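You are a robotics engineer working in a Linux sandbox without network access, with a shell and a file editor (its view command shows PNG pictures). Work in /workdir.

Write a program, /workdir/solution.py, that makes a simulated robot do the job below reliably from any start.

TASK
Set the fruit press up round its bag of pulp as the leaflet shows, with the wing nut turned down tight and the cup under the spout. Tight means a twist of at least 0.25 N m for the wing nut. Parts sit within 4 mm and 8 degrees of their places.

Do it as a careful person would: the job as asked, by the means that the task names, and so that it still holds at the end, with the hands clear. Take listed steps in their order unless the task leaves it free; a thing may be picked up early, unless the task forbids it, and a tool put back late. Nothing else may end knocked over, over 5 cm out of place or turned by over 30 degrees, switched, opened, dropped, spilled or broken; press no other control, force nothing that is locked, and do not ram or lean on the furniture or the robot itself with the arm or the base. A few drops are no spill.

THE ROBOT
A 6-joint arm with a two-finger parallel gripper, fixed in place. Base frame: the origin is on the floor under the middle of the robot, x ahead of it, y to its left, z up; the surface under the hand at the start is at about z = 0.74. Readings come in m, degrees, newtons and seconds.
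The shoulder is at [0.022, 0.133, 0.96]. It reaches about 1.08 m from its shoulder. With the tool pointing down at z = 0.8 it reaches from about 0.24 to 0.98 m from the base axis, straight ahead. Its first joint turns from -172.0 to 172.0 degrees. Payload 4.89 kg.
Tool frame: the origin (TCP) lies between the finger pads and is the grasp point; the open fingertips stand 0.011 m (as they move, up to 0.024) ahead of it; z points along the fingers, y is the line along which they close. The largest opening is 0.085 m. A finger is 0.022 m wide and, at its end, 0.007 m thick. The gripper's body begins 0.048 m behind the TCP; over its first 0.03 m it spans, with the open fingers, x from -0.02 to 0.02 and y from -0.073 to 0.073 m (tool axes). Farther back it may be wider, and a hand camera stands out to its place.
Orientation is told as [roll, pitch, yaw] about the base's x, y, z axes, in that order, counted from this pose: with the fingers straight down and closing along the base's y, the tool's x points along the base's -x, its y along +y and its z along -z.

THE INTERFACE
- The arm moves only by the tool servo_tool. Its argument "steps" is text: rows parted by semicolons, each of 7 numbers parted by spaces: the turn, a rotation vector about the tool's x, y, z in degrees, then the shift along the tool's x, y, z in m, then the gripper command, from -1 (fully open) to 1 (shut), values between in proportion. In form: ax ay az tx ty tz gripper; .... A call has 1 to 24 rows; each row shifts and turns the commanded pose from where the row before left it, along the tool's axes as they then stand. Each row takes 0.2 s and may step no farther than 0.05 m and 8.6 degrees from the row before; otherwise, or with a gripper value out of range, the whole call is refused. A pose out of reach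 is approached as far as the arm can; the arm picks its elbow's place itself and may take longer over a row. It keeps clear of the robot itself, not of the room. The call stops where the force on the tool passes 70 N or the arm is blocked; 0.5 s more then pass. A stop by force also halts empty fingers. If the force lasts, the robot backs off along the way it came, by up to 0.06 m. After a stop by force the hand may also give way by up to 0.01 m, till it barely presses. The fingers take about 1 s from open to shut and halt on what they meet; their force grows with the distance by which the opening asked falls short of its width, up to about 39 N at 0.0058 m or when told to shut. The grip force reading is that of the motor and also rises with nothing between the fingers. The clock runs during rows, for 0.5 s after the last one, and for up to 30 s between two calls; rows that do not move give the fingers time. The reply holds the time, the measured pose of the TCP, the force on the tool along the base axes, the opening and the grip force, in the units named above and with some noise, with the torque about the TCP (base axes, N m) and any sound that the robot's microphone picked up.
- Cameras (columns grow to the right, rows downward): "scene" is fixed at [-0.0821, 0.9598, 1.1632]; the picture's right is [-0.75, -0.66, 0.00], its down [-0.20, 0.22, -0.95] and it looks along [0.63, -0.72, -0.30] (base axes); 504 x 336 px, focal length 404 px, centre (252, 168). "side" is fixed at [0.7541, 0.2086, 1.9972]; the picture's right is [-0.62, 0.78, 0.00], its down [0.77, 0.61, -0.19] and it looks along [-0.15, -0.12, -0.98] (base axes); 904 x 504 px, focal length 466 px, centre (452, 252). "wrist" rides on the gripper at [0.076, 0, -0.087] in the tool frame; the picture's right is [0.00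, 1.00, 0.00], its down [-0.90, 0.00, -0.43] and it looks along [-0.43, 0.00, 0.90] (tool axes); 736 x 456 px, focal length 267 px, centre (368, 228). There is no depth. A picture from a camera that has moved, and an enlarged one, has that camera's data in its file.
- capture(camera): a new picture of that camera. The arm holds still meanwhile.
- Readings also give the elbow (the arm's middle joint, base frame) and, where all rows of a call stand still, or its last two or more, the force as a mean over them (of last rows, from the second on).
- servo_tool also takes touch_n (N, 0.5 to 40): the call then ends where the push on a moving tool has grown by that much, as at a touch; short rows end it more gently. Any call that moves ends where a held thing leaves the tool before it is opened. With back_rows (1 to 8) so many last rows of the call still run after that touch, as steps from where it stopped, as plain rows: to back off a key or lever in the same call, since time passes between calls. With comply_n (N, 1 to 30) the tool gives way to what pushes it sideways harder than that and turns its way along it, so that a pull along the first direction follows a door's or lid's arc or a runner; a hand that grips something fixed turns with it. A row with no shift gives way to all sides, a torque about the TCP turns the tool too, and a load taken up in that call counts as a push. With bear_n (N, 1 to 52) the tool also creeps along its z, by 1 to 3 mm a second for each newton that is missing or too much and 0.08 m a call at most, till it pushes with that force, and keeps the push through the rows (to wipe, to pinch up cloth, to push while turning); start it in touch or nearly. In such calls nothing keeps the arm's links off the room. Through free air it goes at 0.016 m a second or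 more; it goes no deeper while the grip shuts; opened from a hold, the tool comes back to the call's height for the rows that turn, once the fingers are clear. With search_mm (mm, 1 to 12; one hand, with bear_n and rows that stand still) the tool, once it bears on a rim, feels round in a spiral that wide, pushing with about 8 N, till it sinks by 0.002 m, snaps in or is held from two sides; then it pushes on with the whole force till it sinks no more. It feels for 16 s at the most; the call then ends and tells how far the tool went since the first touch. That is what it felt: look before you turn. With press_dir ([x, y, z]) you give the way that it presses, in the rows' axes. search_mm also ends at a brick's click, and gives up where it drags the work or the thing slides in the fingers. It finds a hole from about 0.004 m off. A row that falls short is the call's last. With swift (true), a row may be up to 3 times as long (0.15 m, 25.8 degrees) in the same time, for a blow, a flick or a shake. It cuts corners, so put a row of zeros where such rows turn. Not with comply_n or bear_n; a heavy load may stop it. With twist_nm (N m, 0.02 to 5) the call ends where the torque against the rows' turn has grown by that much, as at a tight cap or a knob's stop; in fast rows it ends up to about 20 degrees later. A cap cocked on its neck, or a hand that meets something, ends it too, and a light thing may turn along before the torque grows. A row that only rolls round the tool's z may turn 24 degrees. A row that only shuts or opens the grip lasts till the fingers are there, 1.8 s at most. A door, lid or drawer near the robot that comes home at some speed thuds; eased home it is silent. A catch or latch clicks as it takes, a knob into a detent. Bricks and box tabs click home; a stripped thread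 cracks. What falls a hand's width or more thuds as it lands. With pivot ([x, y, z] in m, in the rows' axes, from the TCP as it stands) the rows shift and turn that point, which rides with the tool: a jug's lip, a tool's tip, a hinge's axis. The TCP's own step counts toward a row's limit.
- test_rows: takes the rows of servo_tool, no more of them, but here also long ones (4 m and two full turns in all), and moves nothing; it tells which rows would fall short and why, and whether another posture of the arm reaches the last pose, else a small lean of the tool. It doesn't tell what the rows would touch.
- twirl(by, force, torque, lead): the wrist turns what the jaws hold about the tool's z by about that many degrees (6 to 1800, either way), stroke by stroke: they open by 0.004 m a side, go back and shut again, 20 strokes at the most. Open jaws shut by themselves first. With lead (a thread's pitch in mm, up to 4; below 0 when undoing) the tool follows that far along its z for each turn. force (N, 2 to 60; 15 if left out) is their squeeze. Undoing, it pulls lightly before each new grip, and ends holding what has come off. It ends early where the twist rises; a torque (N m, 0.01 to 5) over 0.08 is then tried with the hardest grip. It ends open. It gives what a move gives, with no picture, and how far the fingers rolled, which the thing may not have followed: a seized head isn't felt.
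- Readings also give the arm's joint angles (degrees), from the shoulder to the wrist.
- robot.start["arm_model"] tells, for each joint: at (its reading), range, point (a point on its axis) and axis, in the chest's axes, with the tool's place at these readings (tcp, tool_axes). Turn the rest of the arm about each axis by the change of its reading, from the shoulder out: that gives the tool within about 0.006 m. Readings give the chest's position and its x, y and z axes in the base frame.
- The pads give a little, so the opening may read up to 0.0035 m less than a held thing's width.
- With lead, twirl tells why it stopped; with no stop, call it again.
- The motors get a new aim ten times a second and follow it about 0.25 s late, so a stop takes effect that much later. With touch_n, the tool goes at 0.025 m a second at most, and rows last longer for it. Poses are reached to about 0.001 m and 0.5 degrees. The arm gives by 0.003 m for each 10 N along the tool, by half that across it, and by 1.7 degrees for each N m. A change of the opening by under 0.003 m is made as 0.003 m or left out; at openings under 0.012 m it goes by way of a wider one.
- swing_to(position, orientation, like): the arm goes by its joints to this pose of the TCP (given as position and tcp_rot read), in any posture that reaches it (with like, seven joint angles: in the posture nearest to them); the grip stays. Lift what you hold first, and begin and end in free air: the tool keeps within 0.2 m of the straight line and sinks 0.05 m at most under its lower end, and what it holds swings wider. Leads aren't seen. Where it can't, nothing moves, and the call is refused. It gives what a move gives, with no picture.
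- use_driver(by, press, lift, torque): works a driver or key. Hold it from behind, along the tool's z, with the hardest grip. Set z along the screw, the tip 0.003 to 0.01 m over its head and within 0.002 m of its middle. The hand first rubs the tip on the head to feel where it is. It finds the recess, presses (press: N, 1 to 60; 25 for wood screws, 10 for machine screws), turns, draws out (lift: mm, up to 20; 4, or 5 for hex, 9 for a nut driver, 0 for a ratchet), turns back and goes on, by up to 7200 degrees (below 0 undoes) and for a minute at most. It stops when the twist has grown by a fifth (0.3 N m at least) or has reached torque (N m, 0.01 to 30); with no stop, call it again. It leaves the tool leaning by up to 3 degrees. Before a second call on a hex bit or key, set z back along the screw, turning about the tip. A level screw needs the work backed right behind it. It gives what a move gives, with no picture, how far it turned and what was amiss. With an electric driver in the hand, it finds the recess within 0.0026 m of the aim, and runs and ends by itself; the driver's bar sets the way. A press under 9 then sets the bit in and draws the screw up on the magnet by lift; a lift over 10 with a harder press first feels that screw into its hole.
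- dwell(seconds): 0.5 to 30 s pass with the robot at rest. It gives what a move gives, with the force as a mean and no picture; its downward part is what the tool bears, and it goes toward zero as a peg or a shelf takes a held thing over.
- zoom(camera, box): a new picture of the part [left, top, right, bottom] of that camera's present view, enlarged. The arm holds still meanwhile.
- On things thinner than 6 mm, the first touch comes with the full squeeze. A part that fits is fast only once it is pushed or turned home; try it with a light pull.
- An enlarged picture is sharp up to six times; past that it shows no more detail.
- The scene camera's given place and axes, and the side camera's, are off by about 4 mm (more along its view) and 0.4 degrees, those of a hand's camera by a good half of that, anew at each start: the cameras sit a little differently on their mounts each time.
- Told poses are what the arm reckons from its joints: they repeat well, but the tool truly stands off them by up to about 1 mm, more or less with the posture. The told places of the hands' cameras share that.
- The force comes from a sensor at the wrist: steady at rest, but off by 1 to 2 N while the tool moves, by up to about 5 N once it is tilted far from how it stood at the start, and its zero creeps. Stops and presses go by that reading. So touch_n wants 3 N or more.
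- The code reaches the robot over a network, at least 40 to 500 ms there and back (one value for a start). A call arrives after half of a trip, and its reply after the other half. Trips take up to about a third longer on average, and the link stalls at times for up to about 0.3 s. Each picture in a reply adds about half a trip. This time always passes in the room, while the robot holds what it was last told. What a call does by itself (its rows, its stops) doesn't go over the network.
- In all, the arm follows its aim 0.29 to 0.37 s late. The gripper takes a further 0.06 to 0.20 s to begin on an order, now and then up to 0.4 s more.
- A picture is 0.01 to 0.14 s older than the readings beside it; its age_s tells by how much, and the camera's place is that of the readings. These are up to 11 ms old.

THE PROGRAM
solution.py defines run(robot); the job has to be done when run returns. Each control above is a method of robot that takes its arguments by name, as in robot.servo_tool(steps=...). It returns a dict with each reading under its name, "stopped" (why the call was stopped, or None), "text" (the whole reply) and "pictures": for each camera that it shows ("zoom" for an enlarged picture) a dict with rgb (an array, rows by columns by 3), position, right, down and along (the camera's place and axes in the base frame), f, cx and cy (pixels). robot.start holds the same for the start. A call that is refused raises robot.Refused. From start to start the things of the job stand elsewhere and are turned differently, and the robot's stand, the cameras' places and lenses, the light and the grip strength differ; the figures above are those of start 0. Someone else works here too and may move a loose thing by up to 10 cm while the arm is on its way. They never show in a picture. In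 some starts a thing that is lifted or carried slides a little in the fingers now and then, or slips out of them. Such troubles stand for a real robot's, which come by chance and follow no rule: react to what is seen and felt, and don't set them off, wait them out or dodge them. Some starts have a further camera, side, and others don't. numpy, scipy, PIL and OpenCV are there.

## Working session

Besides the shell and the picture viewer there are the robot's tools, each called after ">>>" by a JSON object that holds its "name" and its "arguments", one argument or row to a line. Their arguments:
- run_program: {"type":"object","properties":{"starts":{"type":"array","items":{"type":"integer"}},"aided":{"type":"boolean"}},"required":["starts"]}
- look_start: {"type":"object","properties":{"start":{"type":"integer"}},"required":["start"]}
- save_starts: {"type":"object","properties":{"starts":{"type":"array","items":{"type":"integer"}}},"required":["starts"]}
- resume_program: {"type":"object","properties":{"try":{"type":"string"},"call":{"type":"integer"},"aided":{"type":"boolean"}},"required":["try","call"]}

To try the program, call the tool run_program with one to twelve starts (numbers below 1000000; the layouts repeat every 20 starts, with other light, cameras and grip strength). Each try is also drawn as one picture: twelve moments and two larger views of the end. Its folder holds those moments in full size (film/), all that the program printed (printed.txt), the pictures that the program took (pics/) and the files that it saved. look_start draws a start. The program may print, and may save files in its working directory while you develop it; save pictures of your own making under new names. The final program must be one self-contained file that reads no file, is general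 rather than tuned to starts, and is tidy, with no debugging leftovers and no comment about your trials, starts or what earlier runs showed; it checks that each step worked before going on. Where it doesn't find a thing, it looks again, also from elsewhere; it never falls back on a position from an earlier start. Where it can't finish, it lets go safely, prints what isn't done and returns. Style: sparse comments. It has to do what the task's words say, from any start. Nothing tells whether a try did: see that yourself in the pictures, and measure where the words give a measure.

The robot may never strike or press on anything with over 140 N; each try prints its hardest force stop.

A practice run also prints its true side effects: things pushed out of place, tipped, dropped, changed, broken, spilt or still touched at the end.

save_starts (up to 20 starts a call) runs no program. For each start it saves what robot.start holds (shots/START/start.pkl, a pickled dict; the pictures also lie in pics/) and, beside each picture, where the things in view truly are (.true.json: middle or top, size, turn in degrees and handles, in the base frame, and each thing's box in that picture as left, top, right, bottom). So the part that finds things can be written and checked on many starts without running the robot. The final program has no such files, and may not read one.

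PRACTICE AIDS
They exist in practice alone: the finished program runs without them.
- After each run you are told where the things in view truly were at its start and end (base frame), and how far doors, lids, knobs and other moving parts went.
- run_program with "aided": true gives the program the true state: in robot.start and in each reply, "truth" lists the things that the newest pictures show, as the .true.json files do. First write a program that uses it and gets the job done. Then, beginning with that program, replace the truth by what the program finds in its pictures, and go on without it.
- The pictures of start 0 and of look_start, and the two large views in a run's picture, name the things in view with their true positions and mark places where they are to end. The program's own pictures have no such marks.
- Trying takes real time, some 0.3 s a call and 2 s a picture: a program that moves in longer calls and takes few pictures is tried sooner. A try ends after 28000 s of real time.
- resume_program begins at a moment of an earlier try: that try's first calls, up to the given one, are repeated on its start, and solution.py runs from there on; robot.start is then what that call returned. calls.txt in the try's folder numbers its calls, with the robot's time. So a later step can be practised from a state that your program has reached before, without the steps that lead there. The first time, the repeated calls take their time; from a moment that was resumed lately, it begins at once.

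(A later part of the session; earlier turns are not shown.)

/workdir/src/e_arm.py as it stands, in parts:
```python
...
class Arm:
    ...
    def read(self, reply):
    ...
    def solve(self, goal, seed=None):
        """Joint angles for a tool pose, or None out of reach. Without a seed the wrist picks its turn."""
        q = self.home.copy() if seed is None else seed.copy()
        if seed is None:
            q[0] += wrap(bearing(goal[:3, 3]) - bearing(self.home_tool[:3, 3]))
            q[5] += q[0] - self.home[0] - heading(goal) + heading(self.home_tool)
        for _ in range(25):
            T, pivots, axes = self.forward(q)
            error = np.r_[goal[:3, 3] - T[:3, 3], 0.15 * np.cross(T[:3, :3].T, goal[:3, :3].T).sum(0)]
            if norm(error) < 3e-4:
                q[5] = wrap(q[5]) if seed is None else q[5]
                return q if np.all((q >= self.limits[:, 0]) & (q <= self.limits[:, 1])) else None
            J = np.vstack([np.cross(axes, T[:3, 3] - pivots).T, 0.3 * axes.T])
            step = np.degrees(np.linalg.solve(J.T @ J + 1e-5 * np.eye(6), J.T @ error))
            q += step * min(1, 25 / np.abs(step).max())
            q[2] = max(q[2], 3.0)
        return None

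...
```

```bash
cd /workdir && cat src/j_job.py src/f_steps.py src/f_room.py
```

```text
# ---------------------------------------------------------------- the wing nut

PITCH, TIGHT, WING_PLAY = 0.002, 0.65, 60


class Screwer(Handler):
    def clockwise(self, nut, degrees, stride, sink=0.0):
        axis, turns = pose(nut.pose[:3, 3]), np.linspace(0, degrees, 1 + int(np.ceil(degrees / stride)))
        return [axis @ spot(0, 0, -sink * a / 360, -a) @ inv(axis) @ self.arm.tool for a in [*turns[1:], degrees, degrees]]

    def sight_nut(self, nut):
        """Measures the nut's height and turn on the spindle."""
        view = self.look(self.points_of(nut, *self.of_kind(BASKET)))
        middle = (*self.sight_press(view)[:2, 3], nut.pose[2, 3])
        best = (0.0, nut.pose)
        for dz, turned in product((0, 0.006, -0.006), sorted(range(-90, 90, 5), key=abs)):
            if best[0] < 0.7:
                guess = raised(spot(*middle, bearing(nut.pose[:3, 0]) + turned), dz)
                T, support = fit([view], NUT.mesh, guess, slack(SAME, (1, 1, 2), (0.5, 0.5, 8)), self.bodies(nut), 0.005)
                best = max(best, (support * NUT.colour([view], T, self.bodies(nut)), T), key=lambda b: b[0])
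        if best[0] < 0.4:
            raise Trouble("the wing nut isn't seen on the spindle")
        nut.pose = spot(*best[1][:3, 3], bearing(best[1][:3, 0]))

    def straddle(self, nut, width):
        """Brings the open fingers down beside the hub, with the wrist wound back."""
        arm, self.grasp = self.arm, grasps_for(NUT)[0]

        def goal():
            poses = [nut.pose @ twin @ self.grasp.pose for twin in ENDS]
            return min(poses, key=lambda T: np.inf if arm.solve(T) is None else (arm.solve(T)[5] + 160) % 360)

        arm.command = jaw_command(width)
        for _ in range(2):
            self.travel(raised(goal(), 0.04))
            self.sight_nut(nut)
            if gap(arm.tool, goal())[1] < 10:
                return self.move(line(arm.tool, goal(), 0.005) + [goal()], touch_n=6)
        raise Trouble("the fingers don't get beside the wing nut")

    def turn_hub(self, nut):
        """One stroke with the hub in the fingers; True if the nut ran freely."""
        arm = self.arm
        free = arm.follow(self.clockwise(nut, max(120 - arm.joints[5], 2), 7.5, 1.5 * PITCH), twist_nm=0.15)
        nut.pose = arm.tool @ self.grip
        return free

    def push_wings(self, nut):
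        """One stroke with the open fingers on the wings, since the pads would slip on the hub; True if tight."""
        arm = self.arm
        rest, start, tight = arm.moment[2], arm.joints[5], False
        for _ in range(int((160 - start) / 6)):
            arm.follow(self.clockwise(nut, 6, 2), twist_nm=2 * TIGHT)
            tight = arm.moment[2] - rest > TIGHT
            if tight:
                break
        nut.pose = nut.pose @ turn(EZ, -max(arm.joints[5] - start - WING_PLAY, 0))
        self.withdraw(arm.tool @ turn(EZ, -20))
        return tight

    def screw_down(self, nut, step):
        """Runs the nut down by its hub and tightens it; True if it is tight on the washer."""
        seat, bears, troubles = (self.press.pose @ step.target)[2, 3], False, 0
        for _ in range(30):
            try:
                self.straddle(nut, 0.06 if bears else grasps_for(NUT)[0].width + WIDE)
                height = nut.pose[2, 3] - seat
                tight = bears and height < 0.004 and self.push_wings(nut)
                if not bears:
                    self.arm.jaws(0)
                    self.held, self.grip = nut, inv(self.arm.tool) @ nut.pose
                    bears = not self.turn_hub(nut) or height < -0.002
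                bears = bears and height < 0.004
                self.release()
                if tight:
                    return True
            except Trouble:
                self.release()
                troubles += 1
                if troubles > 3:
                    break
        return False


# ---------------------------------------------------------------- the job

PATIENCE = 3


class Job(Screwer):
    def __init__(self, robot):
        super().__init__(robot)
        self.shunned = []

    def undone(self):
        return [step for step in STEPS if all(t.step is not step for t in self.things)]

    def let_go(self):
        """Backs out the way it came and puts down what is still held."""
        arm = self.arm
        for _ in range(3):
            arm.follow([arm.tool] * 3)
            if self.held and not self.holding():
                self.held.pose = arm.tool @ self.grip
                self.forget(self.held)
                self.held = None
            while self.trail:
                arm.follow(line(arm.tool, self.trail.pop(), 0.005), touch_n=12)
            if not self.held:
                return arm.jaws(max(arm.width + EASED, 0.06))
            with suppress(Trouble):
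                return self.put_down()
        self.set_down()

    def set_down(self):
        """Lowers the held thing onto whatever is under it and lets go."""
        arm, thing = self.arm, self.held
        arm.follow(line(arm.tool, raised(arm.tool, TABLE - self.lowest(arm.tool)), 0.005), touch_n=4)
        self.release()
        self.forget(thing)

    def check_press(self):
        """Looks whether the cup and the newest layers are still in their places."""
        placed = sorted((t for t in self.things if t.step), key=lambda t: STEPS.index(t.step))
        newest = [t for t in placed[1:] if t.kind is placed[-1].kind and t.kind is not NUT]
        for things, x in ((newest, 0), (placed[:1], 0.15)):
            if things and self.go_see(self.on_press(x, 0, things[0].middle[2] - TABLE), 0.36, self.back, 20):
                self.inspect(things)
        for thing in newest:
            if any(s.kind is thing.kind and s.target[2, 3] < thing.step.target[2, 3] for s in self.undone()):
                thing.step = None

    def in_place(self, step):
        """A loose thing that lies in a step's place already, or None."""
        place = self.press.pose @ step.target
        for thing in self.loose():
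            if thing.kind is step.kind:
                up = np.clip(thing.pose[2, 3] - place[2, 3], 0, step.slack) if step.kind is NUT else 0
                off, turned = thing.kind.miss(thing.pose, raised(place, up))
                if off < NEAR and turned < ASKEW:
                    return thing
        return None

    def transfer(self, step):
        """Takes one thing to a spare place or to the step's; in that case it is returned."""
        thing, goal, plan = self.choose(step, self.shunned)
        if not plan:
            self.drag(thing)
            self.forget(thing)
            self.shunned.clear()
            return self.look_round(thing.middle, thing.kind)
        before, (grasp, taken, twin) = thing.middle, plan
        try:
            self.pick(thing, grasp, taken)
            self.bring(goal, twin)
            self.seat(goal, twin)
            if goal.kind is NUT:
                self.turn_hub(thing)
            self.release()
            if goal is step:
                return thing
            self.forget(thing)
        except Trouble:
            self.let_go()
        self.look_round(thing.middle, thing.kind)
        if any(norm(t.middle - before) < 0.005 for t in self.of_kind(thing.kind)):
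            self.shunned.append(grasp)
        if self.over_board(thing.middle, 0.06):
            self.check_press()
        return None

    def advance(self, step):
        """One attempt at a step."""
        if step.kind in self.missing():
            self.look_round(self.on_press(0, 0), step.kind)
        found = self.in_place(step)
        thing = found or self.transfer(step)
        if thing and step.kind is not NUT:
            thing.step = step
            if not found:
                self.inspect([t for t in self.of_kind(step.kind) if t.step and t.step.target[2, 3] == step.target[2, 3]
                              and norm(t.middle - thing.middle) < 0.1])
        elif thing and self.screw_down(thing, step):
            thing.step = step
            self.check_press()
        elif thing:
            self.forget(thing)

    def work(self):
        self.find_press()
        self.find_leaflet()
        self.survey()
        tries, troubles = Counter(), Counter()
        while self.undone():
            step = self.undone()[0]
            tries[step] += 1
            if tries[step] > 12:
                raise Failure(f"the {step.name} doesn't get into its place")
            try:
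                self.advance(step)
            except Trouble:
                troubles[step] += 1
                if troubles[step] > PATIENCE:
                    raise
                self.let_go()
                self.shunned.clear()
                for thing in [t for t in self.loose() if t.kind is step.kind and not self.in_holder(t)]:
                    self.forget(thing)

    def stand_clear(self):
        if self.held or self.trail:
            self.let_go()
        above = self.over(self.arm.tool, 0.33)
        if above is not None and self.is_free(line(self.arm.tool, above, 0.02)[1:], Room(self.things, []), 0.001):
            self.withdraw(above)


def run(robot):
    job = Job(robot)
    try:
        job.work()
    except (Failure, Trouble, robot.Refused) as trouble:
        print(f"Stopped: {trouble}.")
    with suppress(Trouble, robot.Refused):
        job.stand_clear()
    left = ", ".join(step.name for step in job.undone())
    print(f"Not done: {left}." if left else "The press is set up, its wing nut tight and the cup under the spout.")
# ---------------------------------------------------------------- grasps and the leaflet's steps

ROUGH = 6.0


class Grasp:
    """Jaws closing along `across` on a spot of a thing, the fingertips `bite` past it.
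    A cost of ROUGH or more marks a grasp that only serves to set a fallen part upright."""

    def __init__(self, kind, across, way, width, middle, bite, cost):
        self.kind, self.width, self.cost = kind, width, cost
        self.pads = shift(z=lead(width) - bite)
        self.pose = pose(middle, np.column_stack([np.cross(across, way), across, way])) @ inv(self.pads)

    @cached_property
    def fits(self):
        points = apply(inv(self.pose), self.kind.cloud)
        depths = lead(self.width) - points[:, 2]
        padded = (np.abs(points[:, 0]) < 0.0105) & (depths > 0.003) & (depths < 0.037)
        return (padded.sum() > 5 and np.ptp(points[padded, 1]) > self.width - 0.004
                and all(hand_gap(points, self.width + more, 0.002) > 0.001 for more in (0.005, 0.016)))


def grasps(kind, across, width, spots, bites, cost=0.0):
    """Grasps from all round the closing axis; spots are (x, y, z, cost) and bites (depth, cost), in mm."""
    leans = (0, 10, -10, 15, -15, 20, -20, 25, -25, 30, -30, 37, -37, 45)
    ahead = -EZ if abs(across[2]) < 0.1 else EX
    ways = [turn(across, quarter + lean)[:3, :3] @ ahead for quarter in (0, 90, 180, 270) for lean in leans]
    return [Grasp(kind, side * across, way, width * MM, np.array(s[:3]) * MM, bite * MM, cost + s[3] + extra)
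            for side in (1, -1) for way in ways for s in spots for bite, extra in bites]


def both_ways(offsets, scale):
    return [(side * d, (d / scale) ** 2) for d in offsets for side in ((1, -1) if d else (1,))]


def slat_grasps(number, aside, height, width, cost):
    T = turn(EZ, 19.75 * number)
    bites = [(11, 0), (7, 0.6), (3, 1.2)] if cost >= ROUGH else [(17, 0), (11, 0.4), (7, 1)]
    return grasps(BASKET, T[:3, 0], width, [(*apply(T, (65.1 + width / 2, aside, height)), cost)], bites)


@lru_cache
def grasps_for(kind):
    if kind is CUP:
        return grasps(kind, EY, 56.2, [(0, 0, 31, 0), (0, 0, 22, 1)], [(8, 0), (2, 0.5)])
    if kind is BASKET:
        spots = [(k, 0, 78, 10.1, cost) for k, cost in both_ways((0, 1, 2), 1.2)]
        spots += [(k, 0, z, 10.1, ROUGH) for k in (2, -2, 3, -3, 4, -4) for z in (10, 78)]
        spots += [(k, 0, z, 7.8, ROUGH) for k in (2, -2, 3, -3) for z in (4, 84)]
        spots += [(k, k, z, 7.8, ROUGH) for k in (4, -4) for z in (33, 38, 44)]
        return [g for spot in spots for g in slat_grasps(*spot)]
    if kind is PIN:
        corners = [(0, y, z, 1 + cost) for y, cost in both_ways((3.2, 4, 5.1, 6.3, 7.3), 4) for z in (11, 15)]
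        return (grasps(kind, EX, 21.8, [(0, 0, 20, 0)], [(5, 0), (2, 0.6)]) + grasps(kind, EX, 21.8, corners, [(0, 0)])
                + grasps(kind, EX, 21.8, [(0, 0, 17, 0)], [(1.5, 0)], ROUGH)
                + grasps(kind, EY, 6, [(0, 0, 20, 0)], [(5, 0), (2, 0.6)], 2.5))
    if kind is PLATE:
        spots = [(31, y, 19, cost) for y, cost in both_ways((0, 8, 15, 21, 28), 32)]
        rims = [(30.6, y, 5, cost) for y, cost in both_ways((0, 14, 20), 20)]
        return (grasps(kind, EX, 15, spots, [(6.5, 0), (4, 0.15), (1.5, 0.5)])
                + grasps(kind, EX, 61.2, rims, [(12, 0), (6, 0.3)], ROUGH)
                + grasps(kind, EZ, 10, [(50, 0, 5, 0), (9, 35, 5, 0), (9, -35, 5, 0)], [(6, 0), (2, 0.5)], ROUGH))
    if kind is BLOCK:
        spots = [(x, 0, 10, cost) for x, cost in both_ways((0, 10, 17, 23, 30, 37), 32)]
        return grasps(kind, EY, 20, spots, [(6, 0), (3, 0.1), (0, 0.5), (-3, 1.2)])
    aside = both_ways((0, 6), 15)
    if kind is DISC:
        return (grasps(kind, EY, 34, [(x, 0, 12, cost) for x, cost in aside], [(4, 0), (2, 0.3), (0, 0.8)])
                + grasps(kind, EY, 66, [(0, 0, 3, 0)], [(9, 0), (6, 0.3), (2, 0.8)], ROUGH))
    if kind is WASHER:
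        return grasps(kind, EY, 38, [(x, 0, 4.5, cost) for x, cost in aside], [(3, 0), (1.5, 0.3), (0, 0.8), (-3, 1.5)])
    hub = grasps(kind, EY, 32, [(0, 0, 13, 0)], [(8, 0), (4, 0.3)])
    wings = [g for a in (0, 45, -45, 90) for g in
             grasps(kind, turn(EX, a)[:3, 1], 11.8, [(31, 0, 16, 0), (-31, 0, 16, 0)], [(7, 0)], ROUGH + 1)]
    for grasp in hub:
        grasp.cost += ROUGH * (grasp.pose[2, 2] > -0.95)
    return hub + wings


class Step:
    """A place in the press's frame, the way there as offsets from it (mm), and how the part may lie in it."""

    def __init__(self, name, kind, place, yaw, way, twins=None):
        self.name, self.kind, self.twins = name, kind, np.array(twins or kind.twins)
        self.target = spot(*np.multiply(place, MM), yaw)
        self.slack = {NUT: 0.018, CUP: 0.003, BASKET: 0.003}.get(kind, 0.006)
        self.way = [shift(*np.multiply(offset, MM)) for offset in way]


def onto_spindle(name, kind, z):
    return Step(name, kind, (0, 0, z), 0, [(0, 0, 250 - z), (0, 0, 238 - z)])


INTO_TRAY, INTO_EYES = [(14, 0, 66), (0, 0, 18)], [(0, 0, 42), (0, 0, 24)]
INTO_BASKET, ONTO_STACK = [(22, 0, 60), (-0.8, 0, 42)], [(0, 12, 45), (0, 0, 8)]
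STEPS = [Step("cup", CUP, (150, 0, 9.6), 0, [(33, 0, 13), (30, 0, 3), (0, 0, 3)]),
         Step("back basket half", BASKET, (-0.6, 0, 66.3), 180, INTO_TRAY),
         Step("front basket half", BASKET, (0.6, 0, 66.3), 0, INTO_TRAY),
         Step("left pin", PIN, (0, -83.6, 142.7), 0, INTO_EYES),
         Step("right pin", PIN, (0, 83.6, 142.7), 0, INTO_EYES),
         Step("back plate", PLATE, (-1.4, 0, 120.1), 180, INTO_BASKET),
         Step("front plate", PLATE, (1.4, 0, 120.1), 0, INTO_BASKET),
         Step("left lower block", BLOCK, (0, -25, 145.8), 180, ONTO_STACK),
         Step("right lower block", BLOCK, (0, 25, 145.8), 0, ONTO_STACK),
         Step("back upper block", BLOCK, (-24.5, 0, 165.8), 90, ONTO_STACK),
         Step("front upper block", BLOCK, (24.5, 0, 165.8), -90, ONTO_STACK),
         onto_spindle("pressure disc", DISC, 185.8),
         onto_spindle("thrust washer", WASHER, 203.8),
         onto_spindle("wing nut", NUT, 212.8)]


# ---------------------------------------------------------------- clearances

class Thing:
    def __init__(self, kind, T):
        self.kind, self.pose = kind, T
        self.step = None

    @property
    def body(self):
        return self.kind.mesh, self.pose

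    @property
    def middle(self):
        return apply(self.pose, self.kind.mesh.middle)


@lru_cache(64)
def hand_shape(width):
    boxes = hand_boxes(width)
    signs = np.array([(x, y, z) for x in (1, -1) for y in (1, -1) for z in (1, -1)])
    return [(inv(T), half, apply(T, signs * half)) for T, half in boxes]


def hand_gap(points, width, far=0.03):
    """Least distance from the hand to points given in the tool frame."""
    points = points[(np.abs(points - (0.02, 0, -0.1)) < np.array([0.085, 0.08, 0.145]) + far).all(1)]
    least = far
    if not len(points):
        return least
    for into, half, corners in hand_shape(round(width, 3)):
        near = points[((points > corners.min(0) - least) & (points < corners.max(0) + least)).all(1)]
        if len(near):
            out = np.abs(apply(into, near)) - half
            least = min(least, (norm(np.maximum(out, 0)) + np.minimum(out.max(1), 0)).min())
    return least


def hand_corners(tool, width):
    return apply(tool, np.vstack([corners for _, _, corners in hand_shape(round(width, 3))]))


def hand_cloud(width):
    cube = np.array(list(product(np.linspace(-1, 1, 7), repeat=3)))
    return np.vstack([apply(T, cube * half) for T, half in hand_boxes(width)])


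def blob(radius):
    return cv2.getStructuringElement(cv2.MORPH_ELLIPSE, [2 * int(radius) + 1] * 2)


class Room:
    """The things on the table as points, and the bounds (normal, level) that the arm keeps within."""

    def __init__(self, things, bounds):
        points = np.vstack([np.zeros((1, 3))] + [apply(t.pose, t.kind.cloud) for t in things])
        self.points = points[np.argsort(points[:, 2])]
        self.heights = self.points[:, 2].copy()
        self.tree = cKDTree(self.points, balanced_tree=False)
        self.bounds = bounds

    def inward(self, points):
        return min([np.inf] + [level - (points @ normal).max() for normal, level in self.bounds])

    def hand(self, tool, width, far=0.03):
        corners = hand_corners(tool, width)
        high = self.points[np.searchsorted(self.heights, corners[:, 2].min() - far):]
        return min(hand_gap(apply(inv(tool), high), width, far), self.inward(corners))

    def load(self, points, far=0.03):
        return min(far, self.tree.query(points, distance_upper_bound=far)[0].min())

    def links(self, links):
        gaps = []
        for a, b, radius in links:
            points = np.linspace(a, b, 2 + int(norm(b - a) / 0.025))
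            gaps += [self.load(points, 0.1) - radius, points[:, 2].min() - radius - TABLE, self.inward(points) - radius]
        return min(gaps)

    def lane(self, press, start, end, load, reach):
        """Points from start to end along which a load (points about its middle) can stay low,
        well off other things and off the table's front edge."""
        cell, size, into = 0.01, np.array([72, 162]), shift(0.42, 0.81) @ inv(press)

        def cells(points):
            return tuple(np.clip(np.rint(apply(into, points)[:, :2] / cell), 1, size - 2).astype(int).T)

        tops, under = np.zeros(size), np.full((61, 61), -1.0)
        np.maximum.at(tops, cells(self.points), self.heights - TABLE)
        np.maximum.at(under, tuple(30 - np.rint(load @ press[:3, :2] / cell).astype(int).T), load[:, 2].min() - load[:, 2])
        risk = 0.01 + grey_dilation(cv2.dilate(tops, blob(1)), structure=under, footprint=under > -1)
        risk += sum(cv2.dilate(np.minimum(2 * tops, 0.03), blob((reach + r) / cell)) for r in (0, 0.025, 0.06)) / 2
        local = np.dstack([*np.indices(size) * cell, np.zeros(size)])
        spots, forward = apply(inv(into), local), local[..., 0] - 0.42
        risk = risk * (1 + 2 * ramp(forward, 0.05, 0.2)) + 0.5 * ramp(forward, 0.185, 0.24)
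        risk += 0.4 * ramp(norm(spots[..., :2]), 0.84, 0.92)
        risk += sum(0.4 * ramp(spots @ normal - level, -0.15, -0.09) for normal, level in self.bounds)
        risk = np.pad(risk[1:-1, 1:-1], 1, constant_values=10).ravel()
        offsets = [1, size[1] - 1, size[1], size[1] + 1]
        graph = diags([(risk[k:] + risk[:-k]) * length for k, length in zip(offsets, (1, 1.41, 1, 1.41))], offsets)
        first, last = np.ravel_multi_index(cells([start, end]), size)
        onward, path = dijkstra(graph, directed=False, indices=last, return_predecessors=True)[1], [first]
        while path[-1] != last:
            path.append(onward[path[-1]])
        points = gaussian_filter1d(spots.reshape(-1, 3)[path], 1.5, axis=0, mode="nearest")
        return np.vstack([start, points[1:-1] * (1, 1, 0) + end[2] * EZ, end])
```

```bash
cd /workdir && python3 - <<'E'
import re
p='src/e_arm.py'
s=open(p).read()
old="""        q = self.home.copy() if seed is None else seed.copy()
"""
new="""        q = self.home.copy() if seed is None else seed.copy()
        low, high = np.minimum(self.limits[:, 0], self.joints - 2), np.maximum(self.limits[:, 1], self.joints + 2)
"""
assert old in s
s=s.replace(old,new)
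old="return q if np.all((q >= self.limits[:, 0]) & (q <= self.limits[:, 1])) else None"
assert old in s
s=s.replace(old,"return q if np.all((q >= low) & (q <= high)) else None")
open(p,'w').write(s)
E
cat src/a_geom.py src/b_models.py; ls tools runs
```

```text
"""Sets the fruit press up as its leaflet shows.

Parts are found by colour and outline in the hand camera's pictures and measured by fitting
the edges of small 3D models: on the table, in the fingers and again in their places.
"""
from collections import Counter
from contextlib import suppress
from functools import cached_property, lru_cache
from itertools import chain, product

import cv2
import numpy as np
from scipy.linalg import block_diag
from scipy.ndimage import gaussian_filter1d, grey_dilation
from scipy.sparse import diags
from scipy.sparse.csgraph import dijkstra
from scipy.spatial import cKDTree
from scipy.spatial.transform import Rotation

MM = 0.001
TABLE, BOARD = 0.74, 0.0096
EX, EY, EZ = np.eye(3)
SAME = np.eye(4)


# ---------------------------------------------------------------- poses

def pose(p=(0, 0, 0), rot=None):
    T = np.eye(4)
    T[:3, 3] = p
    if rot is not None:
        T[:3, :3] = rot
    return T


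def shift(x=0.0, y=0.0, z=0.0):
    return pose((x, y, z))


def turn(axis, degrees):
    return pose(rot=Rotation.from_rotvec(np.radians(degrees) * np.asarray(axis, float)).as_matrix())


def spot(x, y, z, yaw=0.0):
    return shift(x, y, z) @ turn(EZ, yaw)


def twist(v):
    return pose(v[:3], Rotation.from_rotvec(v[3:]).as_matrix())


def untwist(T):
    return np.r_[T[:3, 3], Rotation.from_matrix(T[:3, :3]).as_rotvec()]


def inv(T):
    return pose(-T[:3, :3].T @ T[:3, 3], T[:3, :3].T)


def apply(T, points):
    return np.asarray(points, float) @ T[:3, :3].T + T[:3, 3]


def norm(v):
    return np.linalg.norm(v, axis=-1)


def unit(v):
    return v / np.maximum(norm(v), 1e-12)[..., None]


def wrap(degrees, period=360.0):
    return (degrees + period / 2) % period - period / 2


def ramp(x, low, high):
    return np.clip((x - low) / (high - low), 0, 1)


def bearing(v):
    return np.degrees(np.arctan2(v[1], v[0]))


def angle(a, b):
    return np.degrees(np.arccos(np.clip(unit(a) @ unit(b), -1, 1)))


def gap(A, B):
    """Distance (m) and angle (degrees) between two poses."""
    d = untwist(inv(A) @ B)
    return norm(d[:3]), np.degrees(norm(d[3:]))


# ---------------------------------------------------------------- meshes (sizes in mm)

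def loft(rings, closed=False):
    """Skin over a row of convex polygons with equally many corners."""
    rings = np.asarray(rings, float)
    n, m = rings.shape[:2]
    faces = []
    for i in range(n if closed else n - 1):
        for j in range(m):
            a, b = i * m + j, i * m + (j + 1) % m
            c, d = (i + 1) % n * m + (j + 1) % m, (i + 1) % n * m + j
            faces += [(a, b, c), (a, c, d)]
    if not closed:
        last = (n - 1) * m
        for j in range(1, m - 1):
            faces += [(0, j + 1, j), (last, last + j, last + j + 1)]
    points, faces = rings.reshape(-1, 3) * MM, np.array(faces)
    if np.linalg.det(points[faces]).sum() < 0:
        faces = faces[:, ::-1]
    return points, faces


def box(x0, x1, y0, y1, z0, z1):
    return loft([[(x0, y0, z), (x1, y0, z), (x1, y1, z), (x0, y1, z)] for z in (z0, z1)])


def ring(profile, n=32, span=None):
    """A (radius, height) outline swept round z, wholly or over a span of degrees."""
    turns = np.radians(np.linspace(*span, n + 1) if span else np.arange(n) * 360 / n)
    return loft([[(r * np.cos(t), r * np.sin(t), z) for r, z in profile] for t in turns], not span)


def tube(r0, r1, z0, z1, n=32, span=None):
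    return ring([(r0, z0), (r1, z0), (r1, z1), (r0, z1)], n, span)


def rod(profile, n=16):
    turns = np.arange(n) * 2 * np.pi / n
    return loft([[(r * np.cos(t), r * np.sin(t), z) for t in turns] for r, z in profile])


def put(solid, T):
    return apply(T, solid[0]), solid[1]


class Mesh:
    def __init__(self, *solids):
        """Each solid is (material, (points, faces))."""
        starts = np.cumsum([0] + [len(s[0]) for _, s in solids])
        self.points = np.vstack([s[0] for _, s in solids])
        self.faces = np.vstack([s[1] + k for (_, s), k in zip(solids, starts)])
        self.material = np.concatenate([[m] * len(s[1]) for m, s in solids])
        a, b, c = self.points[self.faces].transpose(1, 0, 2)
        self.normals = unit(np.cross(b - a, c - a))
        sides = np.sort(self.faces[:, [[0, 1], [1, 2], [2, 0]]].reshape(-1, 2), axis=1)
        order = np.lexsort(sides.T)
        self.edges = sides[order[::2]]
        self.edge_faces = order.reshape(-1, 2) // 3
        n0, n1 = self.normals[self.edge_faces].transpose(1, 0, 2)
        self.sharp = (n0 * n1).sum(1) < 0.75
        self.middle = (self.points.min(0) + self.points.max(0)) / 2
        self.radius = norm(self.points - self.middle).max()

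    def scatter(self, spacing):
        """Points spread evenly over the surface, and the faces they lie on."""
        corners = self.points[self.faces]
        areas = norm(np.cross(corners[:, 1] - corners[:, 0], corners[:, 2] - corners[:, 0])) / 2
        rng = np.random.default_rng(0)
        faces = rng.choice(len(areas), int(6 * areas.sum() / spacing ** 2), p=areas / areas.sum())
        points = np.einsum("nk,nkj->nj", rng.dirichlet((1, 1, 1), len(faces)), corners[faces])
        keep = np.sort(np.unique(np.floor(points / spacing), axis=0, return_index=True)[1])
        return points[keep], faces[keep]


def hidden(eye, points, bodies):
    """Which points the bodies, each (mesh, pose), hide from the eye."""
    rays = points - eye
    limit = (1 + 0.0004 / norm(rays))[:, None]
    out = np.zeros(len(points), bool)
    for mesh, T in bodies:
        middle = apply(T, mesh.middle) - eye
        near = np.flatnonzero(~out & (norm(np.cross(unit(rays), middle)) < mesh.radius))
        if len(near):
            corners = (apply(T, mesh.points) - eye)[mesh.faces]
            parts = np.linalg.inv(corners[np.linalg.det(corners) < -1e-13]).astype(np.float32)
            a, b, c = (rays[near].astype(np.float32) @ parts[:, :, k].T for k in range(3))
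            out[near] = ((a >= 0) & (b >= 0) & (c >= 0) & (a + b + c > limit[near])).any(1)
    return out


# ---------------------------------------------------------------- the hand

OPENING = 0.0853


def linkage(width):
    """Joints of one finger as (y, z) in the tool frame, in mm."""
    y = 37 - (OPENING - width) / MM / 2
    z = np.sqrt(57.5 ** 2 - y ** 2)
    q = np.arctan2(37, 44) - np.arctan2(y, z)
    knuckle = np.array([13.2 + y, z - 77.1])
    crank = np.array([30.6 + 31.7 * np.cos(q - 0.119), 31.7 * np.sin(q - 0.119) - 83.1])
    return knuckle, crank


def lead(width):
    """How far the fingertips stand ahead of the TCP."""
    return (linkage(width)[0][1] + 44.3) * MM


def hand_boxes(width):
    """The hand as boxes (pose, half sizes) in the tool frame; the two pads come first."""
    knuckle, crank = linkage(width)
    face, tip = width / MM / 2, lead(width) / MM

    def bar(a, b, half_x, half_y, side=1, ends=0.0):
        a, b = np.array(a, float) * (side, 1), np.array(b, float) * (side, 1)
        T = shift(0, *(a + b) / 2 * MM) @ turn(EX, -bearing((b - a)[::-1]))
        return T, np.array([half_x, half_y, norm(b - a) / 2 + ends]) * MM

    links = [((face + 3.5, tip - 38), (face + 3.5, tip), 11, 3.5, 0),
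             ((face + 9.5, tip - 42), (face + 8.5, tip - 6), 7, 3.5, 0),
             (knuckle, knuckle + (18, -6.5), 14, 6.5, 5),
             ((13.2, -77.1), knuckle, 19.5, 6, 5),
             (crank, knuckle + (18, -6.5), 14, 6.5, 6),
             ((30.6, -83.1), crank, 14, 8, 7)]
    boxes = [bar(a, b, hx, hy, side, ends) for a, b, hx, hy, ends in links for side in (1, -1)]
    boxes += [bar((0, -100), (0, -63), 18, 39), bar((0, -240), (0, -98), 38, 40)]
    boxes += [(shift(-0.044, 0, -0.101), np.array([12, 18, 21]) * MM),
              (shift(0.081, 0, -0.098) @ turn(EY, -25.5), np.array([14, 14, 14]) * MM),
              (shift(0.052, 0, -0.112), np.array([18, 10, 13]) * MM)]
    return boxes


def hand_mesh(width):
    sizes = [(T, half / MM + 0.7) for T, half in hand_boxes(width)[:13]]
    return Mesh(*[("black", put(box(-x, x, -y, y, -z, z), T)) for T, (x, y, z) in sizes])


# ---------------------------------------------------------------- the things

def press_mesh():
    """Origin on the table under the spindle, x toward the spout."""
    solids = [("brown", box(-103.6, 191.8, -107.7, 107.7, 0, 9.6)),
              ("red", rod([(96, 61), (96, 66.7)], 48)),
              ("red", tube(92.1, 96, 66.7, 79, 48, (7, 353))),
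              ("red", box(95, 141.8, -11.9, 11.9, 60.8, 65)),
              ("red", put(tube(28.2, 32.8, 9.6, 16, 12, (90, 270)), shift(0.15))),
              ("pulp", rod([(60.2, 66.7), (60.2, 114), (58.7, 117.5), (55, 119)], 24)),
              ("steel", rod([(7.4, 119), (7.4, 229.3), (5.5, 233.7)]))]
    for side in (1, -1):
        solids.append(("red", box(95, 141.8, side * 9.2, side * 11.9, 65, 75.2)))
        solids += [("steel", put(rod([(4.9, 9.6), (4.9, 10.6)], 10), shift(x, side * 0.0963)))
                   for x in (-0.0922, 0.1804)]
    return Mesh(*solids)


def leaflet_mesh():
    lean = shift(z=0.006) @ turn(EY, -30)
    drawings = [("print", put(box(0, 0.6, y - 26, y + 26, z - 22, z + 22), lean))
                for y in (-150, -50, 50, 150) for z in (38, 122, 214)]
    return Mesh(("paper", put(box(-2, 0, -210, 210, 0, 300), lean)), *drawings)


def basket_mesh():
    """Origin on the basket's axis, x through the middle slat."""
    slats = [("slat", put(box(65.1, 72.9, -8.4, 8.4, 0, 87.8), turn(EZ, 19.75 * k))) for k in range(-4, 5)]
    hoops = [("black", tube(72.9, 75.2, z, z + 11.3, 18, (-87.5, 87.5))) for z in (14.4, 64.4)]
    eye = ring([(3.6, 60.3), (7.5, 60.3), (7.5, 76), (5.1, 76), (3.6, 74)], 14)
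    return Mesh(*slats, *hoops, *[("black", put(eye, shift(0.011, y))) for y in (0.0836, -0.0836)])


def pin_mesh():
    """Origin under the middle of the bridge, x through the prongs."""
    prong = rod([(1.2, -18.8), (2.3, -16.2), (2.3, 0)], 8)
    return Mesh(("steel", box(-11.2, 11.2, -3, 3, 5, 26.7)), ("steel", box(-14.8, 14.8, -2.5, 2.5, 0, 5)),
                *[("steel", put(prong, shift(x))) for x in (0.011, -0.011)])


def nut_mesh():
    wing = rod([(6.3, 13), (4.9, 48.7), (8.5, 52.4), (9.4, 56.2), (8.5, 60), (4.2, 63.7)], 10)
    return Mesh(("red", tube(8.4, 16, 0, 26, 24)),
                *[("red", put(wing, shift(z=0.016) @ turn(EY, a))) for a in (90, -90)])


def cup_mesh():
    return Mesh(("white", ring([(0.1, 0), (26.1, 0), (27.3, 41), (26.4, 41), (25.2, 2.2), (0.1, 2.2)], 28)),
                ("blue", tube(26.4, 28.4, 41, 42.7, 28)))


def plate_mesh():
    return Mesh(("pale", tube(9.5, 61.8, 0, 10, 20, (-90, 90))), ("pale", box(23.5, 38.5, -41.9, 41.9, 10, 25.8)))


def block_mesh():
    return Mesh(("brown", box(-46, 46, -10, 10, 0, 20)))


def block_roll(degrees):
    return shift(z=0.01) @ turn(EX, degrees) @ shift(z=-0.01)


def disc_mesh():
    return Mesh(("black", ring([(8.8, 0), (33, 0), (33, 6), (17, 6), (17, 18), (8.8, 18)])))


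def washer_mesh():
    return Mesh(("brass", ring([(8.8, 0), (19, 0), (19, 9), (9.9, 9), (8.8, 8)], 28)))


def holder_mesh():
    return Mesh(("pale", box(-42, 42, -25, 25, 0, 25)))


runs:
002_start0
003_start0
004_start0
005_start13
007_start0
007_start12
007_start9
008_start12
008_start18
008_start26
008_start4
008_start5
008_start9
009_start12
009_start15
009_start18
009_start26
009_start4
009_start9
010_start0
011_start0
012_start0
013_start1
013_start12
013_start13
013_start17
013_start2
013_start3
014_start1
014_start12
014_start13
014_start17
014_start2
014_start3
015_start1
015_start10
015_start11
015_start14
015_start16
015_start17
015_start19
015_start6
015_start7
015_start8
016_start12
016_start2
016_start3
016_start4
016_start5
016_start9
017_start100
017_start101
018_start10
018_start16
018_start40
018_start42
018_start43
018_start44
018_start45
018_start47
018_start49
018_start58
018_start6
018_start8
019_start1
019_start11
019_start2
019_start3
019_start4
019_start5
019_start7
019_start9
020_start1
020_start11
020_start12
020_start13
020_start14
020_start2
020_start4
020_start7
021_start1
021_start13
021_start14
021_start15
021_start17
021_start7
022_start60
022_start61
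022_start62
022_start63
022_start64
022_start65
022_start66
022_start67
022_start68
022_start69
022_start70
022_start71
023_start72
023_start73
023_start74
023_start75
023_start76
023_start77
023_start78
023_start79

tools:
brief.sh
build.py
cal.py
calls.py
col0.py
crop.py
dev.py
dl.sh
dropmock.py
ed.py
ev.sh
ev2.sh
fallback_017.py
inhand.pkl
inhand.py
inhand_data.py
lanes.py
layouts.pkl
layouts.py
leafs.py
lg.sh
lib0.py
m_hand.py
m_leaf.py
m_parts.py
m_parts2.py
m_pin.py
m_press.py
m_press2.py
meas.py
meshes0.py
mock.py
mont.py
moved.py
nuts.py
ov.py
pins.py
planmock.py
relocate.py
runmock.py
seek.py
showdump.py
slides.py
slips.py
surveys.py
tri.py
why.py
x_drop.py
x_survey.py
x_trace.py
```

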